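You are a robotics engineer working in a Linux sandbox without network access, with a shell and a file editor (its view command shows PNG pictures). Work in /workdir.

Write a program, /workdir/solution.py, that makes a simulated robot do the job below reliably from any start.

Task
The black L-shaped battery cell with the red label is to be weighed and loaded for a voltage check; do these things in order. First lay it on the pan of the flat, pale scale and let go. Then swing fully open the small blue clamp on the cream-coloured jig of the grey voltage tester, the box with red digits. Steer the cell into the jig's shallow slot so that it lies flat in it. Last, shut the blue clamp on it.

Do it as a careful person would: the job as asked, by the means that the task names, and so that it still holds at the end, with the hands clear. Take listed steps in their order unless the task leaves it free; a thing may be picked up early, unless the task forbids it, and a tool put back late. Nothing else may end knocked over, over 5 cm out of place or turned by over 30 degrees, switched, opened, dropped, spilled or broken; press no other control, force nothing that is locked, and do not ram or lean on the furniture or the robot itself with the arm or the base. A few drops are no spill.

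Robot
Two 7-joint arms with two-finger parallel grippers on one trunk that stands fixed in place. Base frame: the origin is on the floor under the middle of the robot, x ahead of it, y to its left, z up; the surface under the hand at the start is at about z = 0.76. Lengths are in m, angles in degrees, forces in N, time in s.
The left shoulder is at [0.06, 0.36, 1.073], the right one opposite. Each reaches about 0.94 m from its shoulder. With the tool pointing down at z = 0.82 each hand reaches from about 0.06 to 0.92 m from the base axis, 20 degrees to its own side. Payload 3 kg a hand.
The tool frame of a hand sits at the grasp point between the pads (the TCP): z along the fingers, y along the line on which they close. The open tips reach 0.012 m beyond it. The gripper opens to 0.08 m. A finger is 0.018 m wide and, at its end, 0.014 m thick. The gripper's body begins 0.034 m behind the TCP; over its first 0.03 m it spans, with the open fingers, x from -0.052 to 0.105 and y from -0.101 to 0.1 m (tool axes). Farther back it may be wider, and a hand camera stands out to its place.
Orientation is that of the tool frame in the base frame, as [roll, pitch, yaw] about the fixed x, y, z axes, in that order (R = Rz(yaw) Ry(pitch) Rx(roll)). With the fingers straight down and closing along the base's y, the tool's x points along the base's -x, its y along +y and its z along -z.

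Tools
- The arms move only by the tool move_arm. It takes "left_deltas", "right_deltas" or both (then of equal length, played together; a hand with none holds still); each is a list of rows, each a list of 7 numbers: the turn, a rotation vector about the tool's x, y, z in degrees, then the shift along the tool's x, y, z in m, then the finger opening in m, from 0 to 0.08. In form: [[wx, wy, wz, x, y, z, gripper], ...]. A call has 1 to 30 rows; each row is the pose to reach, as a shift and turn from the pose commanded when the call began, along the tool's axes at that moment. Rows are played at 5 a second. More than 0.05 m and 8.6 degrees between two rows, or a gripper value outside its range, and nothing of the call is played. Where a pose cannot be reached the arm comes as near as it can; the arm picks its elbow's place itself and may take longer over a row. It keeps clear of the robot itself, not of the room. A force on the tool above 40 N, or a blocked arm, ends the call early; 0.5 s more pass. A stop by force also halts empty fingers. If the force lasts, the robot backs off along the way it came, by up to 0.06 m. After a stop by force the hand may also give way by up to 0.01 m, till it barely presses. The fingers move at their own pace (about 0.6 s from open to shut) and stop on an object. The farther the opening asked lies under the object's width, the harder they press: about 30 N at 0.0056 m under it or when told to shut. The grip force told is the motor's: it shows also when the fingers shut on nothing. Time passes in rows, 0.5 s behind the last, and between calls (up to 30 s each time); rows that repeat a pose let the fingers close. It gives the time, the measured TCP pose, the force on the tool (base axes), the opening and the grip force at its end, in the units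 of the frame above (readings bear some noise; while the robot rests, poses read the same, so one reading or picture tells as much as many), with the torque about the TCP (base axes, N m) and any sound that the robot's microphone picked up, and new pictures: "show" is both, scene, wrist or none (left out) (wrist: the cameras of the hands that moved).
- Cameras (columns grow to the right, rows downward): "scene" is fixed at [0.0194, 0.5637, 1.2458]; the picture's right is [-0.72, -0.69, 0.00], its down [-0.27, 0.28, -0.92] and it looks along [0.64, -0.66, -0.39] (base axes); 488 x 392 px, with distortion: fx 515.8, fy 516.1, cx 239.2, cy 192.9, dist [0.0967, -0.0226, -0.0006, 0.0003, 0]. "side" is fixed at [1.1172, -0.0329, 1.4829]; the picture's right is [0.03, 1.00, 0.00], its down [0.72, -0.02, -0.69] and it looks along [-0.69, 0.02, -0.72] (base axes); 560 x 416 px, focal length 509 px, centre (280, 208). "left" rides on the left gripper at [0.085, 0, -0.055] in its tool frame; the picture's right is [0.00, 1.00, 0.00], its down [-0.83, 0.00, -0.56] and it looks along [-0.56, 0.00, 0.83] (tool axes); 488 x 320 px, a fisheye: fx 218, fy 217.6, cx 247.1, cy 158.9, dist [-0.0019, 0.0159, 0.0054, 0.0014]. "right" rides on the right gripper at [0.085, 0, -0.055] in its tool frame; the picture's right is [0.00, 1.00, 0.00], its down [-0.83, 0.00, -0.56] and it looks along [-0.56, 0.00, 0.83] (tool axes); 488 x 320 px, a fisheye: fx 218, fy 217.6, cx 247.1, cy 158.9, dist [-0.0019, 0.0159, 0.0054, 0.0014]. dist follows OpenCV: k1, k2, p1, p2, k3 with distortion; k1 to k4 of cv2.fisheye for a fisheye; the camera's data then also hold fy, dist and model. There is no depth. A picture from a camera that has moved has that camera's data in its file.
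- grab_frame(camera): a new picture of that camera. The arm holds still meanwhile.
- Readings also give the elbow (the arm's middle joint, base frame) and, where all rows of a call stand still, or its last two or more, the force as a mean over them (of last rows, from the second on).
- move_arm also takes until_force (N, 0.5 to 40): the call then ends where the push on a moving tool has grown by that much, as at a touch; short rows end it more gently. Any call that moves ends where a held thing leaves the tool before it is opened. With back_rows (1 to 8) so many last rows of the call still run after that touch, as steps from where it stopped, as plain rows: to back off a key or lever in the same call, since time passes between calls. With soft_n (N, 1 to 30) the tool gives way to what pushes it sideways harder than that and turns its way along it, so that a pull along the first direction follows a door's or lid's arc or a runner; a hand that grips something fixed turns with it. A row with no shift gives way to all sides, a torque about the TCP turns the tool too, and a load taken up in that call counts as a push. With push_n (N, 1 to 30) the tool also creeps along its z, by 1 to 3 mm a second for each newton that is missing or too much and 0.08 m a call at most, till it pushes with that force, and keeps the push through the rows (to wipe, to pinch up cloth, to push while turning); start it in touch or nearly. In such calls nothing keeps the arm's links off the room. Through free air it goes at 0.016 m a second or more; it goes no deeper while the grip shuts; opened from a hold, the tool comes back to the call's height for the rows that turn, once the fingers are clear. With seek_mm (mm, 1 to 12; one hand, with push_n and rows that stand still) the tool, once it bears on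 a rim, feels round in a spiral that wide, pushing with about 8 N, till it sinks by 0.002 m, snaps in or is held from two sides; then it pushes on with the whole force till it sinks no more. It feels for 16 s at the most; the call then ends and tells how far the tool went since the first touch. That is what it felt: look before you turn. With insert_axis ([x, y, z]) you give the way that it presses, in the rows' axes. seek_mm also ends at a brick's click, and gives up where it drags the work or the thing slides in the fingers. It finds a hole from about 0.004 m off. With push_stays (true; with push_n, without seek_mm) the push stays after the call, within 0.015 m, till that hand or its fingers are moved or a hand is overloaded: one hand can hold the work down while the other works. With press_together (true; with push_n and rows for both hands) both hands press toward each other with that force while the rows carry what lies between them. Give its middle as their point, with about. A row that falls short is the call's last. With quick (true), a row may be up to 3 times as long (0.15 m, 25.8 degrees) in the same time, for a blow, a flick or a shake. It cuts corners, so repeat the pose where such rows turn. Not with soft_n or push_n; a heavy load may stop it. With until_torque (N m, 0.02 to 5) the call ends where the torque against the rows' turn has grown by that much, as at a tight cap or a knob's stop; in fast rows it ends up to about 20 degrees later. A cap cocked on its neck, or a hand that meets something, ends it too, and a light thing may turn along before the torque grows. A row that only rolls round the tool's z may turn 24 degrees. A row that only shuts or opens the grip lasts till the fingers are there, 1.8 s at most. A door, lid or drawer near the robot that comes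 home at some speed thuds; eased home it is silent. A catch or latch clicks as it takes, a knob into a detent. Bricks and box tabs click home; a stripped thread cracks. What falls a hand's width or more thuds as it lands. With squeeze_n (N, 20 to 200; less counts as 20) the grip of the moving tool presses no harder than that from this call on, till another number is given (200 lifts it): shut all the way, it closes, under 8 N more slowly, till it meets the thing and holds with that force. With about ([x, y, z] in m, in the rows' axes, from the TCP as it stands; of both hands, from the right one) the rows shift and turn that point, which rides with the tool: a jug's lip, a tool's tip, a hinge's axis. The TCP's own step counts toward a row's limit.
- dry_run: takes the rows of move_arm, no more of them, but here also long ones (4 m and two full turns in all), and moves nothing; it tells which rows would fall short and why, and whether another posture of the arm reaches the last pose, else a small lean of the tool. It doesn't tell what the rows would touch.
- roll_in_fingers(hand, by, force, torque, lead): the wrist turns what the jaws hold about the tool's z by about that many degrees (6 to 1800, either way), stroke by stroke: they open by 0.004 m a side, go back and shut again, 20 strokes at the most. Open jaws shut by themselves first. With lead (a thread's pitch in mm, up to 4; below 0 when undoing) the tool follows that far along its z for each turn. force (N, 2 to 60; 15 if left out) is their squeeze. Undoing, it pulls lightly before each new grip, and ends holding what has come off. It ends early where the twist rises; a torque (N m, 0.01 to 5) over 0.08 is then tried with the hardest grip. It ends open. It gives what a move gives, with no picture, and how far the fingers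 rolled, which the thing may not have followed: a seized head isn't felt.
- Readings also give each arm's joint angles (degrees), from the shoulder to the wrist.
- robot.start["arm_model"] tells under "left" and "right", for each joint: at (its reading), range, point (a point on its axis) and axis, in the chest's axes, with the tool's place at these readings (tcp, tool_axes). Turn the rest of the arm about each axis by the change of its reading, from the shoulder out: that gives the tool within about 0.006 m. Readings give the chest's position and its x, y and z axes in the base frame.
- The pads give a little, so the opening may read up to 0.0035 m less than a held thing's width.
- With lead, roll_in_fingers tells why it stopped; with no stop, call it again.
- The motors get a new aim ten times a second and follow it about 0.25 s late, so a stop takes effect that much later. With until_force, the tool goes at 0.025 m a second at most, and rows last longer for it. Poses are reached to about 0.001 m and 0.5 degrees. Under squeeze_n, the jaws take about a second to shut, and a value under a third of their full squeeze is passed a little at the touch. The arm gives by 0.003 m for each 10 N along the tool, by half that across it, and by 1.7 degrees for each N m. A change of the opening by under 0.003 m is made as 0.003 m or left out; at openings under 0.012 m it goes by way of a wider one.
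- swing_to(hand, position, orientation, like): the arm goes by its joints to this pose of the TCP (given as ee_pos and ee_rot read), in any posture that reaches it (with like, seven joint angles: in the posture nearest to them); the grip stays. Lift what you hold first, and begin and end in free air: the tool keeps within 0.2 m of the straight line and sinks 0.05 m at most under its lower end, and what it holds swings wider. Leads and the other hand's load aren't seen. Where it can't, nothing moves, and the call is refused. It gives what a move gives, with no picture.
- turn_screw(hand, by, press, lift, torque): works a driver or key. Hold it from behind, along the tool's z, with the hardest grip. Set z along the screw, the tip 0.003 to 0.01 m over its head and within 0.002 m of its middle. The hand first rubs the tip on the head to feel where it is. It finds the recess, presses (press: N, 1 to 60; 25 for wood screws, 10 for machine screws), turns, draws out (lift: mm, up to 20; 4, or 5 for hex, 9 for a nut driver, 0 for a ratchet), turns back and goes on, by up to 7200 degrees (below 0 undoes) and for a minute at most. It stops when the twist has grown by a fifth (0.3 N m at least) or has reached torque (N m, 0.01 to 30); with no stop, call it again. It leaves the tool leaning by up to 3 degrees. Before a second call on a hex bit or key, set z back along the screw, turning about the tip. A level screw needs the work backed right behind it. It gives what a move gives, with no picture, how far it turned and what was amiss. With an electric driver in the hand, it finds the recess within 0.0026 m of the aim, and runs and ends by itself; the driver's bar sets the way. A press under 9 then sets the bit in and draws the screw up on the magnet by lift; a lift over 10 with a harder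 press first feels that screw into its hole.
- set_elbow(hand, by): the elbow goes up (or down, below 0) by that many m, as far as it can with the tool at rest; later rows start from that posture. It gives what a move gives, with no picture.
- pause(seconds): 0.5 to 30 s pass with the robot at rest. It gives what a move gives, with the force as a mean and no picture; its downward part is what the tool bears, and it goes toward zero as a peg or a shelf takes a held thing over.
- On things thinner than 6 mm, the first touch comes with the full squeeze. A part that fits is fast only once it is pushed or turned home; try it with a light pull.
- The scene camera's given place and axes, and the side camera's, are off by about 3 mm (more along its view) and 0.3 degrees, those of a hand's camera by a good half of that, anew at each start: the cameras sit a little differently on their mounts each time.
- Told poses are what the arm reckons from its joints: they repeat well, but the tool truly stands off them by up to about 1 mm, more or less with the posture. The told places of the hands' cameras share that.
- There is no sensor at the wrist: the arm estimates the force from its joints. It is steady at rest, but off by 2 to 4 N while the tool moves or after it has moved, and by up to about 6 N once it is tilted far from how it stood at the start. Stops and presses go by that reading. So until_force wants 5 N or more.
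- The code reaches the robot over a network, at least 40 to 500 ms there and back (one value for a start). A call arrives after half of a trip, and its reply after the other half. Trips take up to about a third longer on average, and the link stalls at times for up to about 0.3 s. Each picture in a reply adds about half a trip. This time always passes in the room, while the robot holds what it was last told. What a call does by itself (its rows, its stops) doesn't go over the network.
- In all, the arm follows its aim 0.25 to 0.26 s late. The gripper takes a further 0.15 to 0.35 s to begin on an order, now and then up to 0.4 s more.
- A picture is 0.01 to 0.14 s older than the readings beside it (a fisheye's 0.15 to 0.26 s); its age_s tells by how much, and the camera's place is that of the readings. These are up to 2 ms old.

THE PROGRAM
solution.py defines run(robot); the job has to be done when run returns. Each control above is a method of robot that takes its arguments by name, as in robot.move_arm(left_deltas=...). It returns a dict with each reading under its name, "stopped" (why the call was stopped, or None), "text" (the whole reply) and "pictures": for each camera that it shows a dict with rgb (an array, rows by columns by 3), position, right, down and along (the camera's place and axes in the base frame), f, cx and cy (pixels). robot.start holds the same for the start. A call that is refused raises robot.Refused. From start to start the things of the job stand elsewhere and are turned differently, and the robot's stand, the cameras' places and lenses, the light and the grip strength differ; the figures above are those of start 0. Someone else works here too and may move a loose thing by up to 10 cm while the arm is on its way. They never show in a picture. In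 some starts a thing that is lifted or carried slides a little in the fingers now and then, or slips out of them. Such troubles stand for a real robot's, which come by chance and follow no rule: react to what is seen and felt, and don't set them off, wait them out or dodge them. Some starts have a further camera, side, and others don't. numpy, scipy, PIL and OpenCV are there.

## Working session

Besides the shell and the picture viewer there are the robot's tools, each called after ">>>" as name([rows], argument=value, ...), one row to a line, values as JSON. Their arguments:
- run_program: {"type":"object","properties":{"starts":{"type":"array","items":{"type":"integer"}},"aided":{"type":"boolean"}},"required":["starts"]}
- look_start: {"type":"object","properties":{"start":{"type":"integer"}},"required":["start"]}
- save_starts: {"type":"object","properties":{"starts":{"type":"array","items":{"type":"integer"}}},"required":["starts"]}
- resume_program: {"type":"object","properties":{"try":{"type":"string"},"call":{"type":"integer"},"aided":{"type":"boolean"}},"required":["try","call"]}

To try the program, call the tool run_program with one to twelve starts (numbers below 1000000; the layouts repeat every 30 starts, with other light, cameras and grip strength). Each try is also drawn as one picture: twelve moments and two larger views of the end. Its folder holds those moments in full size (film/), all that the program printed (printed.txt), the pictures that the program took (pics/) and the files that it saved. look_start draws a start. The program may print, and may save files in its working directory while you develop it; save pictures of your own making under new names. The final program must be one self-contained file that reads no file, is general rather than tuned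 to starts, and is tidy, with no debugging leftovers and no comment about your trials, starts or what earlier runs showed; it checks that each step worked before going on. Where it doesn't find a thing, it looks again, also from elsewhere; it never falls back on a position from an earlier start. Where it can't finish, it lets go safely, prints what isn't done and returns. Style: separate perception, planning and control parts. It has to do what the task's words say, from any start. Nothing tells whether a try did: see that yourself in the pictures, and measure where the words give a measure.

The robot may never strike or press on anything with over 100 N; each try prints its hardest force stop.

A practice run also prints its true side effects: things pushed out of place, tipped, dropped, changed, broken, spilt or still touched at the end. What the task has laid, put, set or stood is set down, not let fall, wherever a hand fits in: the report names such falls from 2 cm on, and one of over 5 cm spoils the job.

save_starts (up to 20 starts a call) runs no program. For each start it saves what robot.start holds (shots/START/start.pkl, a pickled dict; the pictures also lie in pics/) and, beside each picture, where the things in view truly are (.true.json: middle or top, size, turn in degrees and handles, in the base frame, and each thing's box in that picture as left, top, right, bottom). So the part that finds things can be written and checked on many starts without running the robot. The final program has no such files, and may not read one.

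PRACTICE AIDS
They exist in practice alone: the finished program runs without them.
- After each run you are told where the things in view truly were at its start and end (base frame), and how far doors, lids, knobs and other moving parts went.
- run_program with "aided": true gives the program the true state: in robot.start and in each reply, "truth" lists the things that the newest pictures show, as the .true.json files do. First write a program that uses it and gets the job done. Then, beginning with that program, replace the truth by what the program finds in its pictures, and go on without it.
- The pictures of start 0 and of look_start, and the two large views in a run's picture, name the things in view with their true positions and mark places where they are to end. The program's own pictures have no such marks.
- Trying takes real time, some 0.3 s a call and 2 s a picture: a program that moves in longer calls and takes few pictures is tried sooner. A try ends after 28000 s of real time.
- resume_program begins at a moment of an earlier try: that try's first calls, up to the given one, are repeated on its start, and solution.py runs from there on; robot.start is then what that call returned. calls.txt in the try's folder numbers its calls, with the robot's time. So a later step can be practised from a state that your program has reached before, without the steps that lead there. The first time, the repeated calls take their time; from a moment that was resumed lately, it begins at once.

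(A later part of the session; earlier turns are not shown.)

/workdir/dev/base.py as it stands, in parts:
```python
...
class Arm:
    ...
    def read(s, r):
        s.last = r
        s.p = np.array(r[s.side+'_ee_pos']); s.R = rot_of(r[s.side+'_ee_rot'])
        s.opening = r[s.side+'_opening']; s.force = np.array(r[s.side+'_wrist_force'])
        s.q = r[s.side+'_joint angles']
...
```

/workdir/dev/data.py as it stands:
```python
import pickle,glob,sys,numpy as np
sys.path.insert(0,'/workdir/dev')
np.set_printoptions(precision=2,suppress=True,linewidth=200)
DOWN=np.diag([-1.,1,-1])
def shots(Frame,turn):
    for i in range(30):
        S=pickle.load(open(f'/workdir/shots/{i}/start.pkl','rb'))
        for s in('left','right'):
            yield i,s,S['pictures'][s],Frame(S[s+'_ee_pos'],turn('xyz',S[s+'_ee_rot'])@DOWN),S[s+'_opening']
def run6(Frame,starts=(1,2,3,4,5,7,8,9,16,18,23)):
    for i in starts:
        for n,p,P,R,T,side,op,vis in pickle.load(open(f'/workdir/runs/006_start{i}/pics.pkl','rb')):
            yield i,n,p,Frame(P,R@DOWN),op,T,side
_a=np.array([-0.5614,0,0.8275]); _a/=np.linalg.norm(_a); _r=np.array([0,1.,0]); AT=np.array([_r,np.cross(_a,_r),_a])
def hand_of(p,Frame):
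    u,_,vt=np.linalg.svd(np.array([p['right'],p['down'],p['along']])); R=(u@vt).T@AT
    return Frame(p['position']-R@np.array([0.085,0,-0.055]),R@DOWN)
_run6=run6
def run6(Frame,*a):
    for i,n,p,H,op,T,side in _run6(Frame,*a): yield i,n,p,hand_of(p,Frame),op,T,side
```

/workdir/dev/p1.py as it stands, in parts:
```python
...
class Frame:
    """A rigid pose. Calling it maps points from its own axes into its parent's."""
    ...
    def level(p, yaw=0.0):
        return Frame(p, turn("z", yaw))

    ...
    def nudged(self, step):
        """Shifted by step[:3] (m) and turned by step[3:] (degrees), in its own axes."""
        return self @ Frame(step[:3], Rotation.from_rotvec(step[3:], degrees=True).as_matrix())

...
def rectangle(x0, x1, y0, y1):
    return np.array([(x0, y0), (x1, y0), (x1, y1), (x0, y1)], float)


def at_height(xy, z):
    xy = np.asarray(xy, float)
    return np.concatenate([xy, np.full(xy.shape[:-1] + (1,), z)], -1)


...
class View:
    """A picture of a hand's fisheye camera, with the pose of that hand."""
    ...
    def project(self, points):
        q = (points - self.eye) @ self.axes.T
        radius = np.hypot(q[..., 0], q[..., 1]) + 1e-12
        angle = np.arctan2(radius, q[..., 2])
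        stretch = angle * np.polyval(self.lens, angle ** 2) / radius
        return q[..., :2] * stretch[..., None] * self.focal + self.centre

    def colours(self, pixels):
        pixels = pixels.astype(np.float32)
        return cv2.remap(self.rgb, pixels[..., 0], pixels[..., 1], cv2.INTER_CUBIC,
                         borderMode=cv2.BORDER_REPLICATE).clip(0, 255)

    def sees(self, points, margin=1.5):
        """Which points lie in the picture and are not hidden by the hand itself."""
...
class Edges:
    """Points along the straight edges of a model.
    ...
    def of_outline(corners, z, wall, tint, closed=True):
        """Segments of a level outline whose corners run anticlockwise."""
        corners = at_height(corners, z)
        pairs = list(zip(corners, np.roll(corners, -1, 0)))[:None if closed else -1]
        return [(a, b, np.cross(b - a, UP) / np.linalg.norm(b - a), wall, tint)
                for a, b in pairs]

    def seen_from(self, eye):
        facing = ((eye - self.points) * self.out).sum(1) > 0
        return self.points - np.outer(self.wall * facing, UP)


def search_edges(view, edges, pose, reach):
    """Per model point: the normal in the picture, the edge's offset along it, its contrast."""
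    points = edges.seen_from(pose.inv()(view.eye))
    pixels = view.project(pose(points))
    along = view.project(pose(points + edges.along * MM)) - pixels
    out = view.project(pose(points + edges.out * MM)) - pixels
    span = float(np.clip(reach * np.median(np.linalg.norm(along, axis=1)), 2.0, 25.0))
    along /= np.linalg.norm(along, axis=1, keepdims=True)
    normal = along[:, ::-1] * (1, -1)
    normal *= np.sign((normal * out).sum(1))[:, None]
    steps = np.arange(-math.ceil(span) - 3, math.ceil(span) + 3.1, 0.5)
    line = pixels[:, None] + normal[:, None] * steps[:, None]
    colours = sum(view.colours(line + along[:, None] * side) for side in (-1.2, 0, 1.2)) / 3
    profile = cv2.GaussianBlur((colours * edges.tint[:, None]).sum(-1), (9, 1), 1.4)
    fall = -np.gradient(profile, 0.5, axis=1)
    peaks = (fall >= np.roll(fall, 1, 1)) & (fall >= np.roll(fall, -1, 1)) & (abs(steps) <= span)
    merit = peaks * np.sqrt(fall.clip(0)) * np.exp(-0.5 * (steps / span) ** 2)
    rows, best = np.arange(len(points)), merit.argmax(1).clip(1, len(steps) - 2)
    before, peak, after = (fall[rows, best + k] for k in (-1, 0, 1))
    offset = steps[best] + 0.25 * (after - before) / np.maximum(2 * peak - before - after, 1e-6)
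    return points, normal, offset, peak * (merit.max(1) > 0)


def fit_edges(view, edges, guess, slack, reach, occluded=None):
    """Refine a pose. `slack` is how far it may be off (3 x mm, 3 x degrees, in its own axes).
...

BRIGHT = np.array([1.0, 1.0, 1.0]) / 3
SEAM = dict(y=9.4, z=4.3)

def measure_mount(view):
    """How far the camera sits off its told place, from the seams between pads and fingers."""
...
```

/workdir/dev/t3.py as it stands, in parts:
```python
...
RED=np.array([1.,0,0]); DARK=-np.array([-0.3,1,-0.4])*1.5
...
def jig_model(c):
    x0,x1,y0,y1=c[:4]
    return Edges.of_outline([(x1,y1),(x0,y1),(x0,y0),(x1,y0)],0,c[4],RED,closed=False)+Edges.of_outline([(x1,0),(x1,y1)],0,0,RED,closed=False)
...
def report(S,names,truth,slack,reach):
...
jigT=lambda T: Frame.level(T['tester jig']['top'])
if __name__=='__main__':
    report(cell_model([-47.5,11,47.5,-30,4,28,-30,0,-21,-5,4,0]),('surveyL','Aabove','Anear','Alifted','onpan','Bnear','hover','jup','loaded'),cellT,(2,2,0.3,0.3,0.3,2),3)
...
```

View /workdir/v/a.png

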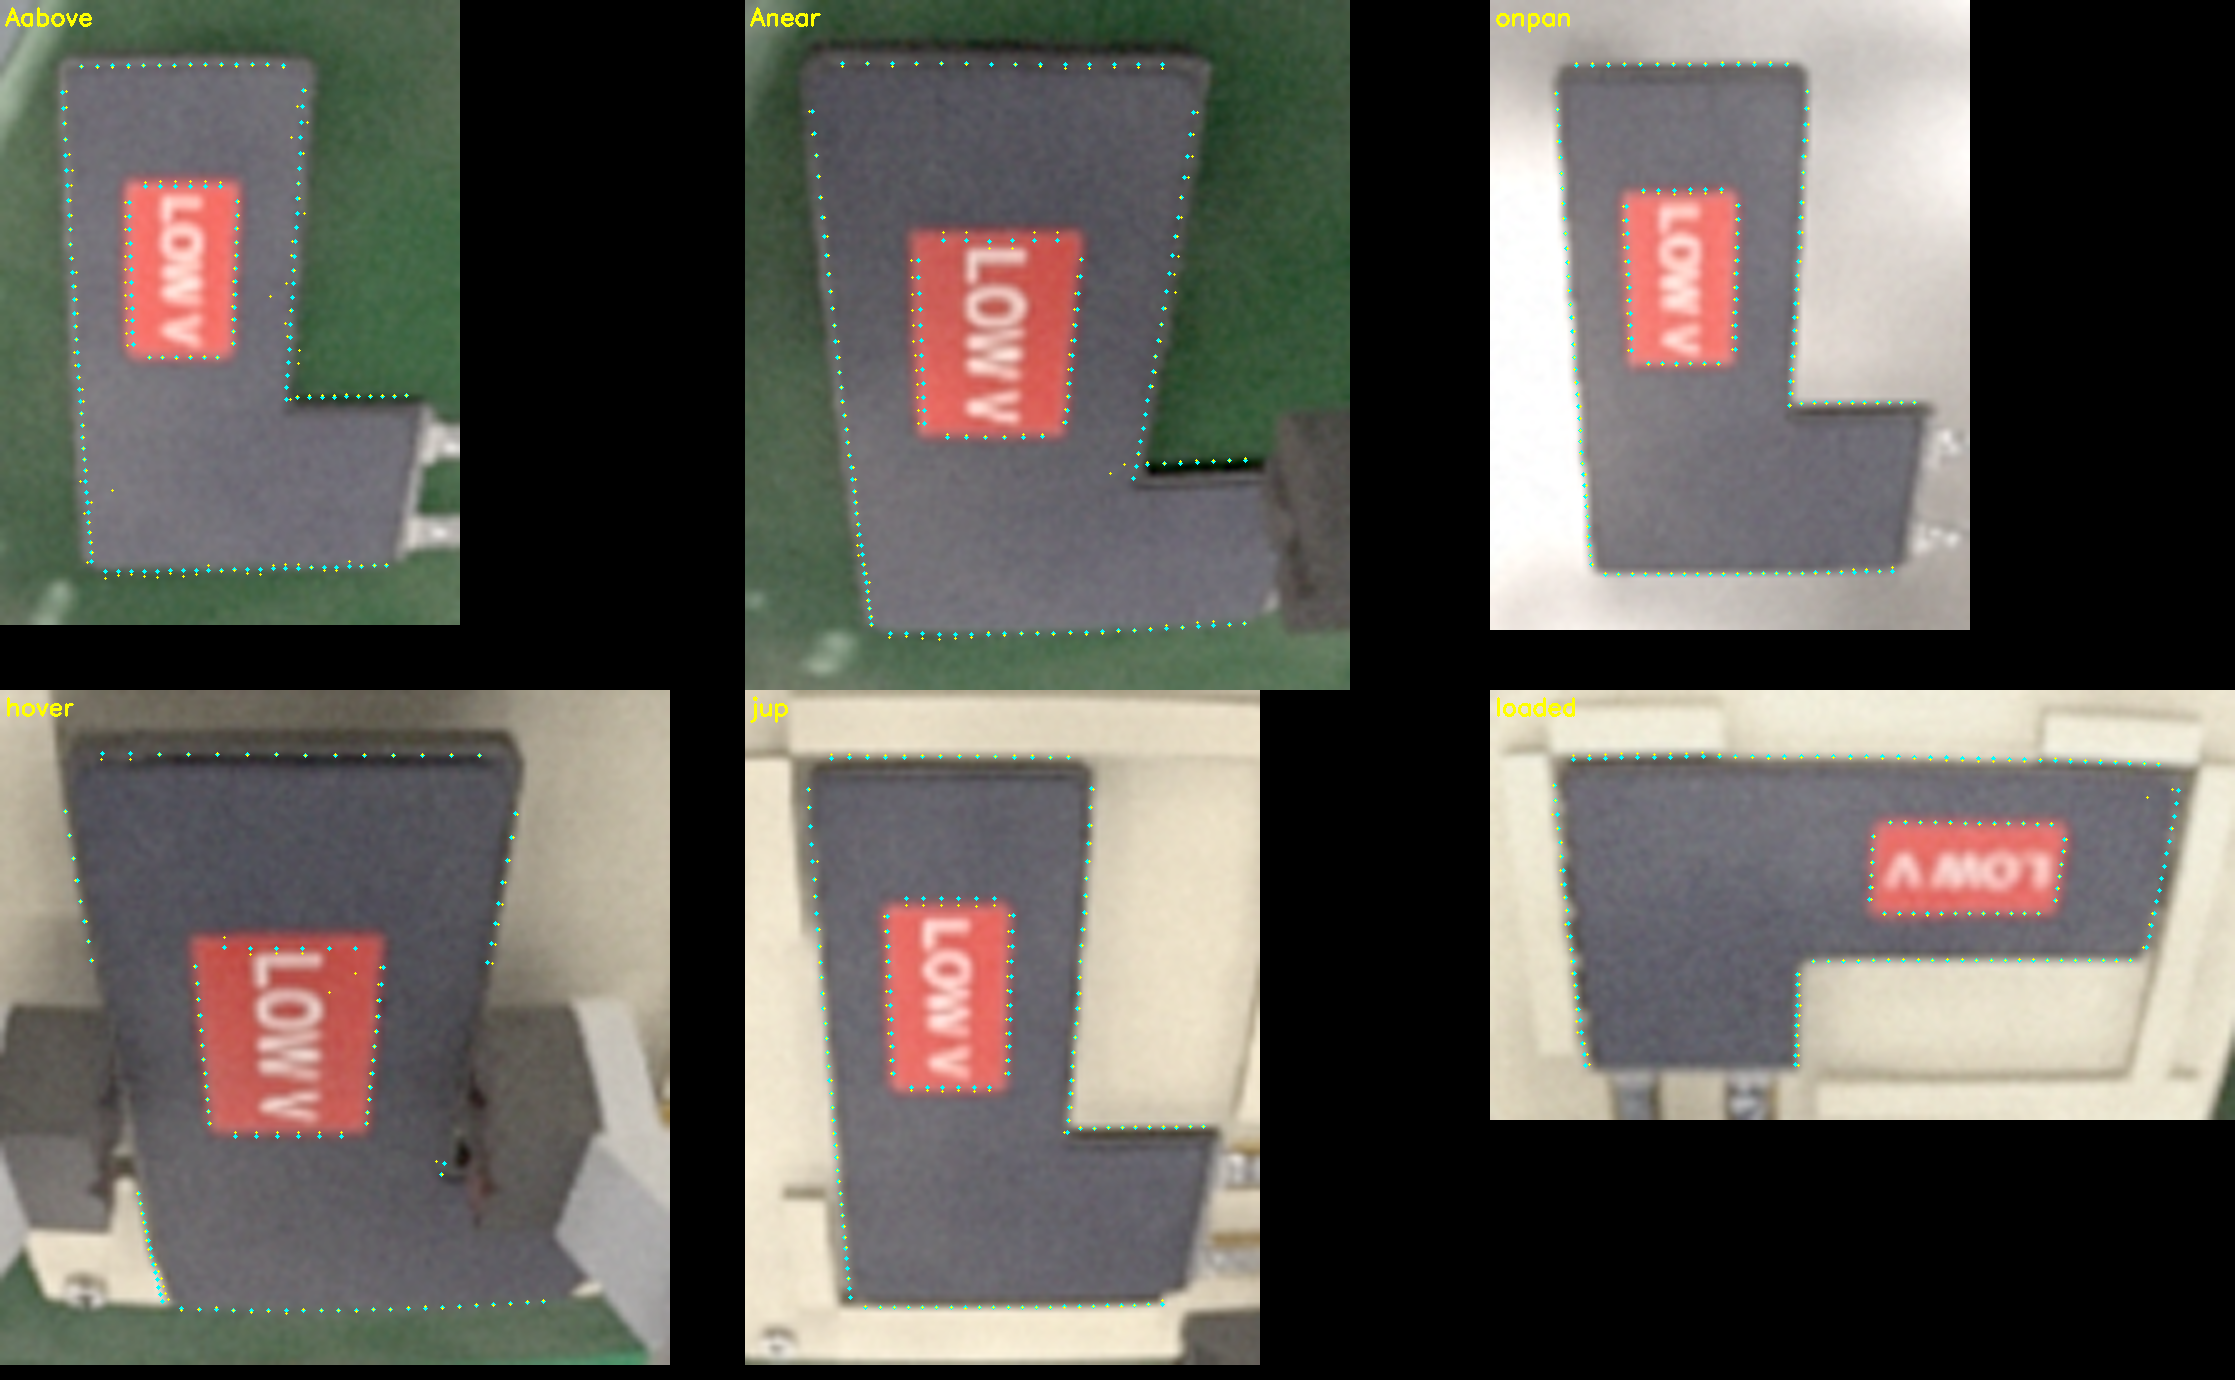

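```bash
cd /workdir; cat > dev/t5.py <<'E'
from t3 import *
def bundle(model,c,free,names,truth,slack,its=5,sp=2.5):
    c=np.array(c,float); S0=model(c); counts=[len(Edges([s],sp,2.5).points) for s in S0]
    def build(c):
        E=Edges(model(c),sp,2.5)
        pts=[]
        for s,n in zip(model(c),counts):
            a,b=np.array(s[0],float),np.array(s[1],float); L=np.linalg.norm(b-a); pts.append((a+(b-a)*np.linspace(2.5,L-2.5,n)[:,None]/L)*MM)
        E0=Edges(S0,sp,2.5); E0.points=np.vstack(pts); E0.wall=np.concatenate([[s[3]*MM]*n for s,n in zip(model(c),counts)]); return E0
    sc=np.array(slack,float)*(MM,MM,MM,1,1,1)
    for it in range(its):
        E=build(c); Es=[build(c+0.05*np.eye(len(c))[k]) for k in free]
        A=np.eye(len(free))*0.3; b=np.zeros(len(free)); sup=[]
        for i,n,v,T in V:
            if n not in names: continue
            t=truth(T)
            if t is None: continue
            f=fit_edges(v,E,t,slack,2); d=t.inv()@f.pose; st=np.r_[d.p,Rotation.from_matrix(d.R).as_rotvec(degrees=True)]/sc; sup.append(f.support)
            pts,nor,off,con=search_edges(v,E,f.pose,1.0); w=v.sees(f.pose(pts))*np.clip(con/4,0,1)/(1+(off/0.7)**2)
            px=v.project(f.pose(pts)); eye=f.pose.inv()(v.eye)
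            Jp=np.stack([((v.project(t.nudged((st+e)*sc)(pts))-px)*nor).sum(1) for e in np.eye(6)*0.01],1)/0.01
            Jc=np.stack([((v.project(f.pose(e.seen_from(eye)))-px)*nor).sum(1) for e in Es],1)/0.05
            Jc[abs(Jc)>10]=0
            Hp=np.linalg.inv(Jp.T@(Jp*w[:,None])+np.eye(6)); B=Jc.T@(Jp*w[:,None])
            A+=Jc.T@(Jc*w[:,None])-B@Hp@B.T; b+=Jc.T@(w*off)-B@Hp@(Jp.T@(w*off)-st)
        c[free]+=np.linalg.solve(A,b); print(it,c,np.mean(sup).round(3))
    return c
if __name__=='__main__':
    def cm(c):
        x0,x1,x2,y0,y1,y2,l0,l1,m0,m1,h,zl,foot=c
        S=Edges.of_outline([(x0,y0),(x2,y0),(x2,y2),(x1,y2),(x1,y1),(x0,y1)],h,h-foot,DARK); del S[2]
        return S+Edges.of_outline(rectangle(l0,l1,m0,m1),zl,0,RED)
    names=('Aabove','Anear','Alifted','Afront','Aover','onpan','Babove','Bnear','Blifted','Bfront','Bover','hover')
    c=bundle(cm,[-49,10,49,-30.5,4.7,28,-31,0,-21.5,-4.5,3,4.2,0],[0,1,2,3,4,6,7,8,9,10,11,12],names,cellT,(1,1,0.7,0.5,0.5,0.7),7)
    report(cm(c),('surveyL','Aabove','Anear','Alifted','onpan','Bnear','hover','jup','loaded'),cellT,(2,2,2,2,2,2),3)
    c=bundle(jig_model,[-52,98,-71,71,18],[0,1,2,3,4],('jig0','jigopen','Bfront','Bover','hover','jup','loaded'),jigT,(1,1,0.7,0.4,0.4,0.4))
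    report(jig_model(c),('surveyR','jig0','jigopen','Bfront','hover','jup','loaded'),jigT,(3,3,3,0.5,0.5,2),3)
E
time python3 dev/t5.py
```

```text
0 [-49.17  10.37  48.91 -30.35   5.08  28.   -30.3    0.28 -21.3   -4.75   2.26   3.27  -0.34] 0.777
1 [-49.14  10.72  48.9  -30.26   5.19  28.   -30.11   0.48 -21.26  -4.83   2.16   3.    -0.59] 0.854
2 [-49.11  10.86  48.83 -30.22   5.23  28.   -30.07   0.54 -21.27  -4.85   2.2    2.93  -0.7 ] 0.858
3 [-49.08  10.93  48.8  -30.2    5.25  28.   -30.04   0.59 -21.27  -4.85   2.22   2.9   -0.75] 0.858
4 [-49.07  10.96  48.8  -30.2    5.25  28.   -30.03   0.61 -21.27  -4.85   2.22   2.88  -0.78] 0.858
5 [-49.06  10.97  48.79 -30.19   5.26  28.   -30.02   0.62 -21.28  -4.85   2.23   2.87  -0.79] 0.859
6 [-49.06  10.98  48.79 -30.19   5.26  28.   -30.02   0.62 -21.28  -4.85   2.23   2.87  -0.79] 0.86
surveyL  11 mean [ 0.38  0.4  -0.03 -0.31  0.2  -0.17  0.85] sd [1.78 2.2  0.95 0.71 0.87 0.71] 
          res [ 0.24  0.3   0.15 -0.54 -0.31  0.29 -0.3   0.51  0.37]
Aabove   17 mean [-0.53 -0.16 -0.06 -0.82 -0.72  0.    0.84] sd [0.83 0.73 0.97 1.11 0.6  0.71] 
          res [-0.1   0.08  0.09 -0.23  0.11  0.12  0.09  0.02 -0.23]
Anear    17 mean [ 0.6   0.41 -0.39  0.   -0.56  0.11  0.82] sd [0.78 0.51 0.71 0.58 0.38 0.39] 
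          res [-0.09 -0.02 -0.06 -0.13  0.05  0.16  0.17  0.03 -0.15]
Alifted  16 mean [-0.18  0.4   0.28 -0.18  0.18  0.14  0.91] sd [0.61 0.5  0.29 0.72 0.27 0.49] 
          res [ 0.03  0.04  0.01  0.03  0.   -0.    0.01 -0.04  0.02]
onpan    11 mean [-0.12 -0.36 -0.18  0.43  0.46  0.07  0.99] sd [1.03 0.73 1.14 0.65 0.25 0.13] 
          res [ 0.05 -0.02 -0.31  0.07 -0.1  -0.04 -0.19  0.11  0.16]
Bnear    16 mean [ 0.08 -0.06  0.29 -0.02  0.17  0.03  0.95] sd [0.84 0.68 0.77 0.28 0.24 0.2 ] 
          res [ 0.02  0.01 -0.07  0.01 -0.01 -0.04 -0.01  0.01  0.04]
hover    10 mean [ 0.02 -0.22 -0.17 -0.08  0.07  0.05  0.88] sd [0.71 0.7  0.33 0.21 0.26 0.26] 
          res [ 0.09  0.05   nan  0.   -0.04 -0.07 -0.14 -0.    0.06]
jup      9 mean [-0.1  -0.47  0.02 -0.64 -1.18 -0.13  0.82] sd [0.7  0.57 0.82 0.38 0.55 0.39] 
          res [ 0.06  0.12  0.4   0.02 -0.07 -0.01 -0.5   0.04 -0.02]
loaded   9 mean [ 0.24 -1.99  2.98 -2.33 -0.6  -0.15  0.84] sd [0.62 1.21 1.42 1.17 0.72 0.21] 
          res [-0.06  0.17  0.03 -0.24  0.31 -0.02 -0.36  0.21 -0.28]
0 [-52.28  98.01 -71.46  71.38  17.05] 0.914
1 [-52.26  98.   -71.48  71.43  17.31] 0.919
2 [-52.2   98.02 -71.48  71.46  17.53] 0.918
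3 [-52.21  98.01 -71.48  71.46  17.5 ] 0.919
4 [-52.21  98.01 -71.48  71.46  17.49] 0.918
surveyR  11 mean [-2.79 -1.5   2.6   0.03 -0.01 -0.    0.99] sd [1.38 0.71 1.56 0.1  0.19 0.14] 
          res [ 0.17 -0.01  0.1   0.03]
jig0     11 mean [-0.25 -0.16  0.15 -0.07 -0.1  -0.06  1.  ] sd [0.54 0.52 0.75 0.06 0.16 0.11] 
          res [-0.    0.01 -0.   -0.02]
jigopen  11 mean [-0.3  -0.41 -0.04 -0.07  0.   -0.08  1.  ] sd [0.61 0.63 0.49 0.04 0.14 0.13] 
          res [ 0.    0.01  0.01 -0.05]
Bfront   11 mean [-0.04  0.04 -0.77  0.11 -0.02 -0.05  0.98] sd [1.23 1.1  1.19 0.08 0.14 0.13] 
          res [ 0.    0.01 -0.01   nan]
hover    11 mean [ 0.69  0.38 -0.25 -0.09  0.18 -0.04  0.85] sd [0.73 0.72 0.69 0.23 0.32 0.09] 
          res [ 0.02 -0.01  0.59 -0.05]
jup      11 mean [-0.   -0.21 -0.99  0.42 -0.18 -0.04  0.94] sd [0.66 1.21 1.1  0.4  0.26 0.1 ] 
          res [-0.02  0.04 -0.25  0.14]
loaded   11 mean [-0.26 -0.07  0.49 -0.05 -0.13 -0.06  1.  ] sd [0.5  0.55 0.8  0.06 0.17 0.13] 
          res [-0.    0.01  0.   -0.01]
real	0m24.137s
user	0m23.896s
sys	0m0.400s
```

```bash
cd /workdir; cat > dev/t6.py <<'E'
from t5 import *
import sys
g=float(sys.argv[1])
for i,n,v,T in V: v.rgb=(255*(v.rgb/255)**g).astype(np.float32)
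col=View.colours
if g>1:
    # keep contrast thresholds comparable
    se=p1.search_edges
    def se2(*a):
        p,n,o,c=se(*a); return p,n,o,c*(3 if g>2 else 2)
    p1.search_edges=se2; import t5,t3; t5.search_edges=se2; t3.search_edges=se2
def cm(c):
    x0,x1,x2,y0,y1,y2,l0,l1,m0,m1,h,zl,foot=c
    S=Edges.of_outline([(x0,y0),(x2,y0),(x2,y2),(x1,y2),(x1,y1),(x0,y1)],h,h-foot,DARK); del S[2]
    return S+Edges.of_outline(rectangle(l0,l1,m0,m1),zl,0,RED)
names=('Aabove','Anear','Alifted','Afront','Aover','onpan','Babove','Bnear','Blifted','Bfront','Bover','hover')
c=bundle(cm,[-49,11,49,-30.3,5.2,28,-30,0.5,-21.2,-4.8,2.6,3.3,-0.4],[0,1,2,3,4,6,7,8,9,10,11,12],names,cellT,(1,1,0.7,0.5,0.5,0.7),3)
report(cm(c),('surveyL','Aabove','Anear','onpan','Bnear','hover'),cellT,(2,2,8,2,2,2),3)
c=bundle(jig_model,[-52,98,-71,71,18],[0,1,2,3,4],('jig0','jigopen','Bfront','Bover','hover','jup','loaded'),jigT,(1,1,0.7,0.4,0.4,0.4),3)
report(jig_model(c),('surveyR','jig0','hover','jup'),jigT,(5,5,8,0.5,0.5,2),3)
E
(python3 dev/t6.py 1 > /tmp/a.txt &  python3 dev/t6.py 2.2 > /tmp/b.txt; wait); grep -v ' res ' /tmp/a.txt; echo; grep -v ' res ' /tmp/b.txt
```

```text
0 [-49.02  11.05  48.93 -30.25   5.23  28.   -29.99   0.63 -21.26  -4.83   2.24   2.89  -0.78] 0.848
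1 [-49.05  11.    48.82 -30.21   5.25  28.   -30.02   0.62 -21.27  -4.84   2.23   2.87  -0.81] 0.857
2 [-49.05  10.99  48.8  -30.2    5.25  28.   -30.02   0.62 -21.27  -4.84   2.23   2.87  -0.8 ] 0.858
surveyL  11 mean [ 0.54  0.72 -0.08 -0.51  0.14 -0.17  0.85] sd [1.5  1.91 2.64 0.47 0.81 0.69] 
Aabove   17 mean [-0.48 -0.16 -0.15 -0.8  -0.78  0.01  0.84] sd [1.01 0.72 1.4  1.09 0.78 0.68] 
Anear    17 mean [ 0.62  0.43 -0.39  0.   -0.59  0.12  0.83] sd [0.8  0.5  0.8  0.57 0.39 0.36] 
onpan    11 mean [-0.04 -0.45 -0.13  0.43  0.4   0.04  0.99] sd [1.14 0.76 1.45 0.67 0.36 0.18] 
Bnear    16 mean [ 0.07 -0.06  0.3  -0.01  0.18  0.04  0.95] sd [0.84 0.68 0.78 0.28 0.25 0.2 ] 
hover    10 mean [ 0.02 -0.22 -0.17 -0.07  0.07  0.05  0.88] sd [0.71 0.7  0.34 0.21 0.26 0.26] 
0 [-52.28  98.01 -71.46  71.38  17.05] 0.914
1 [-52.26  98.   -71.48  71.43  17.31] 0.919
2 [-52.2   98.02 -71.48  71.46  17.53] 0.918
surveyR  11 mean [-3.18 -1.56  3.2  -0.03  0.06  0.    0.99] sd [1.48 0.71 1.72 0.07 0.19 0.14] 
jig0     11 mean [-0.25 -0.16  0.14 -0.07 -0.1  -0.06  1.  ] sd [0.54 0.52 0.76 0.06 0.16 0.11] 
hover    11 mean [ 0.69  0.38 -0.24 -0.09  0.18 -0.04  0.85] sd [0.74 0.72 0.7  0.23 0.32 0.09] 
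jup      11 mean [-0.02 -0.22 -0.99  0.42 -0.19 -0.04  0.94] sd [0.66 1.21 1.11 0.39 0.27 0.1 ] 

0 [-49.19  10.59  48.41 -30.24   5.25  28.   -29.85   0.09 -21.01  -5.06   2.27   3.    -0.66] 0.789
1 [-49.39  10.34  48.05 -30.17   5.28  28.   -29.96  -0.15 -20.95  -5.07   2.4    3.09  -0.54] 0.795
2 [-49.42  10.3   47.99 -30.16   5.29  28.   -29.97  -0.17 -20.94  -5.07   2.43   3.1   -0.53] 0.795
surveyL  11 mean [ 0.37  0.8  -3.26 -0.26  0.17  0.06  0.68] sd [1.81 1.42 3.08 0.95 1.19 1.24] 
Aabove   17 mean [ 1.07 -0.06 -3.13  1.31 -1.43  0.42  0.82] sd [0.79 0.61 1.12 0.75 0.5  0.3 ] 
Anear    17 mean [ 1.06  0.46 -1.06  0.56 -0.71  0.28  0.74] sd [0.84 0.46 0.93 0.45 0.49 0.61] 
onpan    11 mean [-0.39 -0.36  0.63 -0.28  0.34  0.02  0.97] sd [1.18 0.81 0.62 0.16 0.3  0.16] 
Bnear    16 mean [-0.04 -0.1   0.38  0.03  0.03  0.14  0.89] sd [0.97 0.71 1.05 0.37 0.32 0.25] 
hover    10 mean [-0.14 -0.31  0.06 -0.02  0.16 -0.05  0.87] sd [0.67 0.71 0.38 0.18 0.27 0.28] 
0 [-51.87  97.67 -70.99  71.07  17.74] 0.922
1 [-51.86  97.64 -70.97  71.09  17.57] 0.918
2 [-51.86  97.64 -70.96  71.09  17.56] 0.917
surveyR  11 mean [-1.05 -1.14  0.76 -0.02  0.06 -0.    0.97] sd [1.8  0.78 1.43 0.09 0.22 0.12] 
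jig0     11 mean [-0.26 -0.27  0.16 -0.03 -0.   -0.06  1.  ] sd [0.51 0.51 0.77 0.05 0.16 0.11] 
hover    11 mean [ 0.5   0.53 -0.37  0.03  0.03 -0.01  0.84] sd [0.74 0.63 0.7  0.15 0.18 0.08] 
jup      11 mean [-0.11 -1.01 -1.29  0.7  -0.36 -0.03  0.94] sd [0.61 1.25 1.1  0.37 0.23 0.11] 
```

```bash
cd /workdir; python3 - <<'E'
s=open('dev/p1.py').read()
old=s[s.index("    colours = sum(view.colours"):s.index("    fall = -np.gradient")]
new='''    light = sum((view.colours(line + along[:, None] * side) / 255) ** 2.2
                for side in (-1.2, 0, 1.2)) / 3
    grain = np.sqrt(light.mean((1, 2)) + 0.003)[:, None] / 120
    profile = cv2.GaussianBlur((light * edges.tint[:, None]).sum(-1) / grain, (9, 1), 1.4)
'''
s=s.replace(old,new).replace("merit = peaks * np.sqrt(fall.clip(0)) *","merit = peaks * fall.clip(0) ** POW *").replace("BRIGHT = ","POW=0.5\nBRIGHT = ")
open('dev/p1.py','w').write(s)
E
cat > dev/t6.py <<'E'
from t5 import *
import sys
p1.POW=float(sys.argv[1]); DARK=np.array(eval(sys.argv[2]))
def cm(c):
    x0,x1,x2,y0,y1,y2,l0,l1,m0,m1,h,zl,foot=c
    S=Edges.of_outline([(x0,y0),(x2,y0),(x2,y2),(x1,y2),(x1,y1),(x0,y1)],h,h-foot,DARK); del S[2]
    return S+Edges.of_outline(rectangle(l0,l1,m0,m1),zl,0,RED)
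names=('Aabove','Anear','Alifted','Afront','Aover','onpan','Babove','Bnear','Blifted','Bfront','Bover','hover')
c=bundle(cm,[-49,11,49,-30.3,5.2,28,-30,0.,-21,-5,2.6,3.3,-0.4],[0,1,2,3,4,6,7,8,9,10,11,12],names,cellT,(1,1,0.7,0.5,0.5,0.7),3)
report(cm(c),('surveyL','Aabove','Anear','Alifted','onpan','Bnear','hover'),cellT,(2,2,8,3,3,2),3)
E
for t in "[1.2,-2,0]" "[1.2,-2,0.3]"; do (python3 dev/t6.py 0.5 $t > /tmp/a.txt &  python3 dev/t6.py 1 $t > /tmp/b.txt; wait); echo $t; grep -v ' res ' /tmp/a.txt | tail -8; echo; grep -v ' res ' /tmp/b.txt|tail -8; done
```

```text
[1.2,-2,0]
2 [-49.16  10.38  49.06 -30.45   5.57  28.   -29.62   0.07 -20.97  -5.11   1.63   2.97  -0.48] 0.768
surveyL  11 mean [ 0.39  0.7  -1.59 -0.18  0.72 -1.02  0.63] sd [0.97 1.01 2.76 2.06 1.82 1.72] 
Aabove   17 mean [-1.06 -0.14  1.04 -1.01  0.45 -0.65  0.69] sd [1.42 0.87 2.29 2.16 2.83 1.41] 
Anear    17 mean [ 0.49  0.31 -0.53 -0.03 -0.23 -0.27  0.66] sd [0.91 0.61 1.03 1.21 0.94 1.  ] 
Alifted  16 mean [-0.16  0.36  0.39 -0.19  0.16  0.05  0.81] sd [0.63 0.55 0.49 1.11 0.73 0.89] 
onpan    11 mean [-0.12 -0.34 -0.09 -0.03 -0.06  0.    0.97] sd [0.95 0.79 0.62 0.17 0.35 0.29] 
Bnear    16 mean [-0.13 -0.2   0.46 -0.36  0.03 -0.27  0.88] sd [0.68 0.66 0.81 0.62 0.74 0.79] 
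hover    10 mean [ 0.02 -0.25 -0.05  0.04 -0.16  0.04  0.86] sd [0.68 0.71 0.34 0.21 0.26 0.27] 

2 [-49.13  10.42  48.91 -30.44   5.55  28.   -29.61   0.08 -20.97  -5.11   1.69   2.96  -0.53] 0.766
surveyL  11 mean [ 0.44  0.61 -1.84 -0.2   0.57 -1.08  0.62] sd [0.97 1.06 2.84 1.99 1.83 1.83] 
Aabove   17 mean [-1.05 -0.15  0.96 -0.75  0.54 -0.61  0.69] sd [1.33 0.84 2.19 1.75 2.81 1.56] 
Anear    17 mean [ 0.48  0.31 -0.51 -0.02 -0.25 -0.27  0.65] sd [0.93 0.61 1.04 1.21 0.96 1.  ] 
Alifted  16 mean [-0.25  0.4   0.5  -0.05  0.25  0.13  0.81] sd [0.73 0.57 0.7  1.12 0.9  0.9 ] 
onpan    11 mean [-0.12 -0.33 -0.04 -0.06 -0.12  0.01  0.97] sd [0.97 0.79 0.62 0.19 0.33 0.29] 
Bnear    16 mean [-0.16 -0.23  0.5  -0.49  0.05 -0.37  0.89] sd [0.69 0.64 0.82 0.63 0.79 0.85] 
hover    10 mean [ 0.02 -0.25 -0.05  0.04 -0.16  0.04  0.86] sd [0.68 0.71 0.35 0.21 0.27 0.27] 
[1.2,-2,0.3]
2 [-49.11  10.58  48.35 -30.27   5.29  28.   -29.6    0.14 -20.98  -5.12   2.2    2.9   -0.68] 0.822
surveyL  11 mean [ 0.22  0.61 -2.59 -0.04  0.37 -0.07  0.72] sd [1.34 1.49 2.34 1.36 2.04 1.25] 
Aabove   17 mean [ 0.45 -0.1  -2.09  0.94 -0.94  0.06  0.82] sd [0.91 0.59 1.42 1.52 1.09 0.85] 
Anear    17 mean [ 0.99  0.43 -1.06  0.46 -0.69  0.3   0.8 ] sd [0.76 0.48 0.64 0.4  0.47 0.31] 
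Alifted  16 mean [ 0.33  0.38 -0.19 -0.31 -0.43  0.2   0.87] sd [0.92 0.5  0.63 0.97 0.83 0.46] 
onpan    11 mean [-0.35 -0.37  0.74 -0.09  0.23 -0.06  0.97] sd [1.27 0.75 0.74 0.74 0.44 0.34] 
Bnear    16 mean [-0.01 -0.06  0.33  0.03 -0.02  0.13  0.92] sd [0.91 0.7  1.01 0.38 0.3  0.23] 
hover    10 mean [-0.09 -0.25  0.01  0.02  0.08 -0.02  0.87] sd [0.7  0.71 0.34 0.2  0.26 0.27] 

2 [-49.14  10.54  48.33 -30.27   5.28  28.   -29.62   0.12 -20.99  -5.12   2.22   2.91  -0.64] 0.82
surveyL  11 mean [ 0.29  0.65 -2.63 -0.1   0.42 -0.12  0.72] sd [1.29 1.49 2.35 1.37 2.   1.22] 
Aabove   17 mean [ 0.54 -0.13 -2.22  0.98 -1.03  0.06  0.81] sd [0.85 0.64 1.27 1.53 1.02 0.85] 
Anear    17 mean [ 0.95  0.44 -1.03  0.53 -0.65  0.25  0.8 ] sd [0.84 0.47 0.71 0.59 0.49 0.46] 
Alifted  16 mean [ 0.32  0.39 -0.17 -0.31 -0.4   0.2   0.87] sd [0.91 0.5  0.61 0.96 0.79 0.45] 
onpan    11 mean [-0.35 -0.36  0.75 -0.1   0.25 -0.06  0.97] sd [1.27 0.75 0.7  0.72 0.43 0.34] 
Bnear    16 mean [-0.02 -0.05  0.34  0.02 -0.01  0.13  0.92] sd [0.92 0.7  1.01 0.38 0.32 0.23] 
hover    10 mean [-0.1  -0.25  0.01  0.02  0.09 -0.02  0.87] sd [0.69 0.71 0.34 0.2  0.26 0.27] 
```

```bash
cd /workdir; cat > dev/t7.py <<'E'
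from data import *; from p1 import *; import json
CN='red-flagged battery cell'
def truth_of(i):
    T={}
    for f in glob.glob(f'/workdir/shots/{i}/pics/*.true.json'):
        j=json.load(open(f)); j=j if isinstance(j,list) else j.get('things',j)
        for t in j: T[t['name']]=t
    return T
def allviews():
    V=[]; mount={}
    for i,s,p,H,op in shots(Frame,turn):
        H=hand_of(p,Frame); mount[i,s]=measure_mount(View(p,H,op))[0]
        V.append((i,'start'+s[0].upper(),View(p,H,op,mount[i,s]),truth_of(i)))
    for i,n,p,H,op,T,side in run6(Frame): V.append((i,n,View(p,H,op,mount[i,side]),T))
    return V
if __name__=='__main__':
    V=allviews(); C={}
    g=lambda x0,x1,y0,y1,z: at_height(np.stack(np.meshgrid(np.linspace(x0,x1,6),np.linspace(y0,y1,6)),-1),z)*MM
    for i,n,v,T in V:
        if n not in('startL','startR','surveyL','surveyR','Aabove','jig0','onpan'): continue
        c=Frame.level(np.array(T[CN]['centre'])-[0,0,0.002],T[CN]['yaw']); j=Frame.level(T['tester jig']['top']); s=Frame.level(T['small steel-top scale']['centre'])
        for k,P in dict(label=c(g(-26,-4,-18,-8,4)),body=c(g(16,42,-24,20,4)),cream=j(g(-40,20,-60,60,0)),blue=j(g(52,72,-22,-16,17)),scale=s(g(-50,90,-70,70,9)),mat=j(g(-380,-310,-100,400,-18)),mat2=j(g(-100,-70,-100,400,-18)),gauge=j(g(-40,0,120,240,10))).items():
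            if k in('cream','blue') and n not in('startR','surveyR','jig0'): continue
            if k in('scale','gauge') and n not in('startL','surveyL'): continue
            m=v.sees(P)
            if m.mean()>0.8: C.setdefault(k,[]).append(v.colours(v.project(P))[m])
    for k,a in C.items():
        b=np.array([np.median(x,0) for x in a]); a=np.vstack(a)
        for nm,x in(('px',a),('med',b)):
            r,gr,bl=x.T; S=r+gr+bl+30
            q=lambda z:np.percentile(z,[0,2,50,98,100] if nm=='med' else [1,5,50,95,99])
            print(f'{k:6}{nm:4}',len(x),'lum',q(x.mean(1)).round(),'r-g',(q((r-gr)/S)*100).round(1),'g-b',(q((gr-bl)/S)*100).round(1),'green',(q((gr-(r+bl)/2)/S)*100).round(1))
E
python3 dev/t7.py
```

```text
Traceback (most recent call last):
  File "/workdir/dev/t7.py", line 21, in <module>
    c=Frame.level(np.array(T[CN]['centre'])-[0,0,0.002],T[CN]['yaw']); j=Frame.level(T['tester jig']['top']); s=Frame.level(T['small steel-top scale']['centre'])
                                                                                                                            ~^^^^^^^^^^^^^^^^^^^^^^^^^
KeyError: 'small steel-top scale'
```

```bash
cd /workdir; python3 - <<'E'
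s=open('dev/t7.py').read()
s=s.replace("    return T\n","    T.setdefault('small steel-top scale',dict(centre=list(np.array(T['tester jig']['top'])+[0.05,0.355,-0.009])))\n    return T\n")
open('dev/t7.py','w').write(s)
E
python3 dev/t7.py; python3 - <<'E'
import sys; sys.path.insert(0,'/workdir/dev')
from t7 import *
print({tuple(np.round(np.array(truth_of(i)['small steel-top scale']['centre'])-truth_of(i)['tester jig']['top'],3)) for i in range(30)})
E
```

```text
{(np.float64(0.05), np.float64(0.355), np.float64(-0.009))}Traceback (most recent call last):
  File "/workdir/dev/t7.py", line 22, in <module>
    c=Frame.level(np.array(T[CN]['centre'])-[0,0,0.002],T[CN]['yaw']); j=Frame.level(T['tester jig']['top']); s=Frame.level(T['small steel-top scale']['centre'])
                                                                                                                            ~^^^^^^^^^^^^^^^^^^^^^^^^^
KeyError: 'small steel-top scale'
```

```bash
cd /workdir; python3 - <<'E'
s=open('dev/t7.py').read()
s=s.replace("in run6(Frame): V.append((i,n,View(p,H,op,mount[i,side]),T))","in run6(Frame): V.append((i,n,View(p,H,op,mount[i,side]),{**truth_of(i),**T}))")
open('dev/t7.py','w').write(s)
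E
python3 dev/t7.py
```

```text
label px   2946 lum [ 80.  91. 134. 193. 210.] r-g [ 9.1 13.2 27.2 43.5 46.9] g-b [-1.1  0.   1.4  2.6  3. ] green [-22.6 -20.9 -13.   -5.9  -3.9]
label med  82 lum [ 81.  94. 132. 172. 174.] r-g [19.6 20.8 28.9 40.8 42.9] g-b [0.1 0.2 1.6 2.8 3. ] green [-20.1 -19.4 -13.7 -10.   -9.8]
body  px   2866 lum [46. 51. 64. 82. 92.] r-g [-3.7 -2.1 -0.4  1.2  1.8] g-b [-6.4 -5.6 -3.7 -1.7 -0.2] green [-3.2 -2.7 -1.7 -0.4  1. ]
body  med  80 lum [48. 49. 64. 86. 88.] r-g [-2.9 -2.  -0.5  1.4  1.7] g-b [-6.  -5.6 -3.9 -2.3 -2.3] green [-2.7 -2.5 -1.7 -0.8 -0.8]
scale px   1468 lum [148. 173. 237. 255. 255.] r-g [-1.5 -0.9  0.   1.1  1.7] g-b [-0.7 -0.4  0.3  1.9  2.5] green [-0.4 -0.3  0.1  0.8  1.2]
scale med  41 lum [179. 180. 239. 255. 255.] r-g [-1.5 -1.3  0.1  1.1  1.3] g-b [-0.4 -0.4  0.4  1.7  1.8] green [-0.3 -0.2  0.1  0.8  1.1]
mat2  px   2649 lum [30. 35. 46. 60. 70.] r-g [-22.2 -18.8 -12.   -7.9  -5.8] g-b [ 5.8  7.9 11.5 16.4 18.7] green [ 6.3  8.1 11.7 17.7 20.3]
mat2  med  76 lum [36. 37. 46. 60. 67.] r-g [-14.3 -14.  -12.2 -10.   -9.9] g-b [ 8.9  9.6 11.7 13.3 13.6] green [ 9.7 10.5 12.  13.2 13.5]
gauge px   1246 lum [ 53.  61.  79. 112. 130.] r-g [-2.  -1.3  0.4  2.  15.2] g-b [-2.1 -1.7  0.   1.6  7.3] green [-4.1 -1.1 -0.2  0.7  1.3]
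gauge med  35 lum [ 62.  64.  80.  95. 105.] r-g [-1.  -1.   0.5  2.   2.1] g-b [-1.7 -1.4  0.   1.4  1.5] green [-1.  -1.  -0.2  0.6  0.8]
cream px   1855 lum [155. 177. 221. 250. 255.] r-g [-0.8 -0.1  0.9  3.5  4.1] g-b [-0.   1.5  4.7  6.2  6.7] green [-0.   0.6  1.8  2.6  2.9]
cream med  52 lum [171. 177. 221. 254. 254.] r-g [-0.8 -0.3  0.9  3.9  4. ] g-b [0.1 0.3 4.6 6.1 6.3] green [0.  0.1 1.8 2.7 2.9]
blue  px   1872 lum [ 56.  63.  96. 140. 159.] r-g [-12.7 -12.2  -5.7   0.8   2.3] g-b [-21.9 -20.7 -11.    1.    2.3] green [-4.9 -4.6 -2.6  0.3  1. ]
blue  med  52 lum [ 62.  64.  96. 140. 157.] r-g [-12.3 -12.2  -5.8   0.8   1.4] g-b [-21.2 -20.4 -10.8   0.    0.3] green [-4.6 -4.5 -2.5  0.3  0.7]
mat   px   711 lum [ 23.  36.  68. 145. 186.] r-g [-22.  -16.6  -3.4   0.3   1. ] g-b [-4.4 -3.8 -0.8 14.9 18.9] green [-1.  -0.5  0.7 15.7 20.6]
mat   med  20 lum [55. 55. 70. 83. 86.] r-g [-7.5 -7.2 -3.5 -0.3 -0.1] g-b [-4.3 -4.1 -0.8  6.7  8.9] green [-0.1 -0.1  1.1  6.8  8.2]
```

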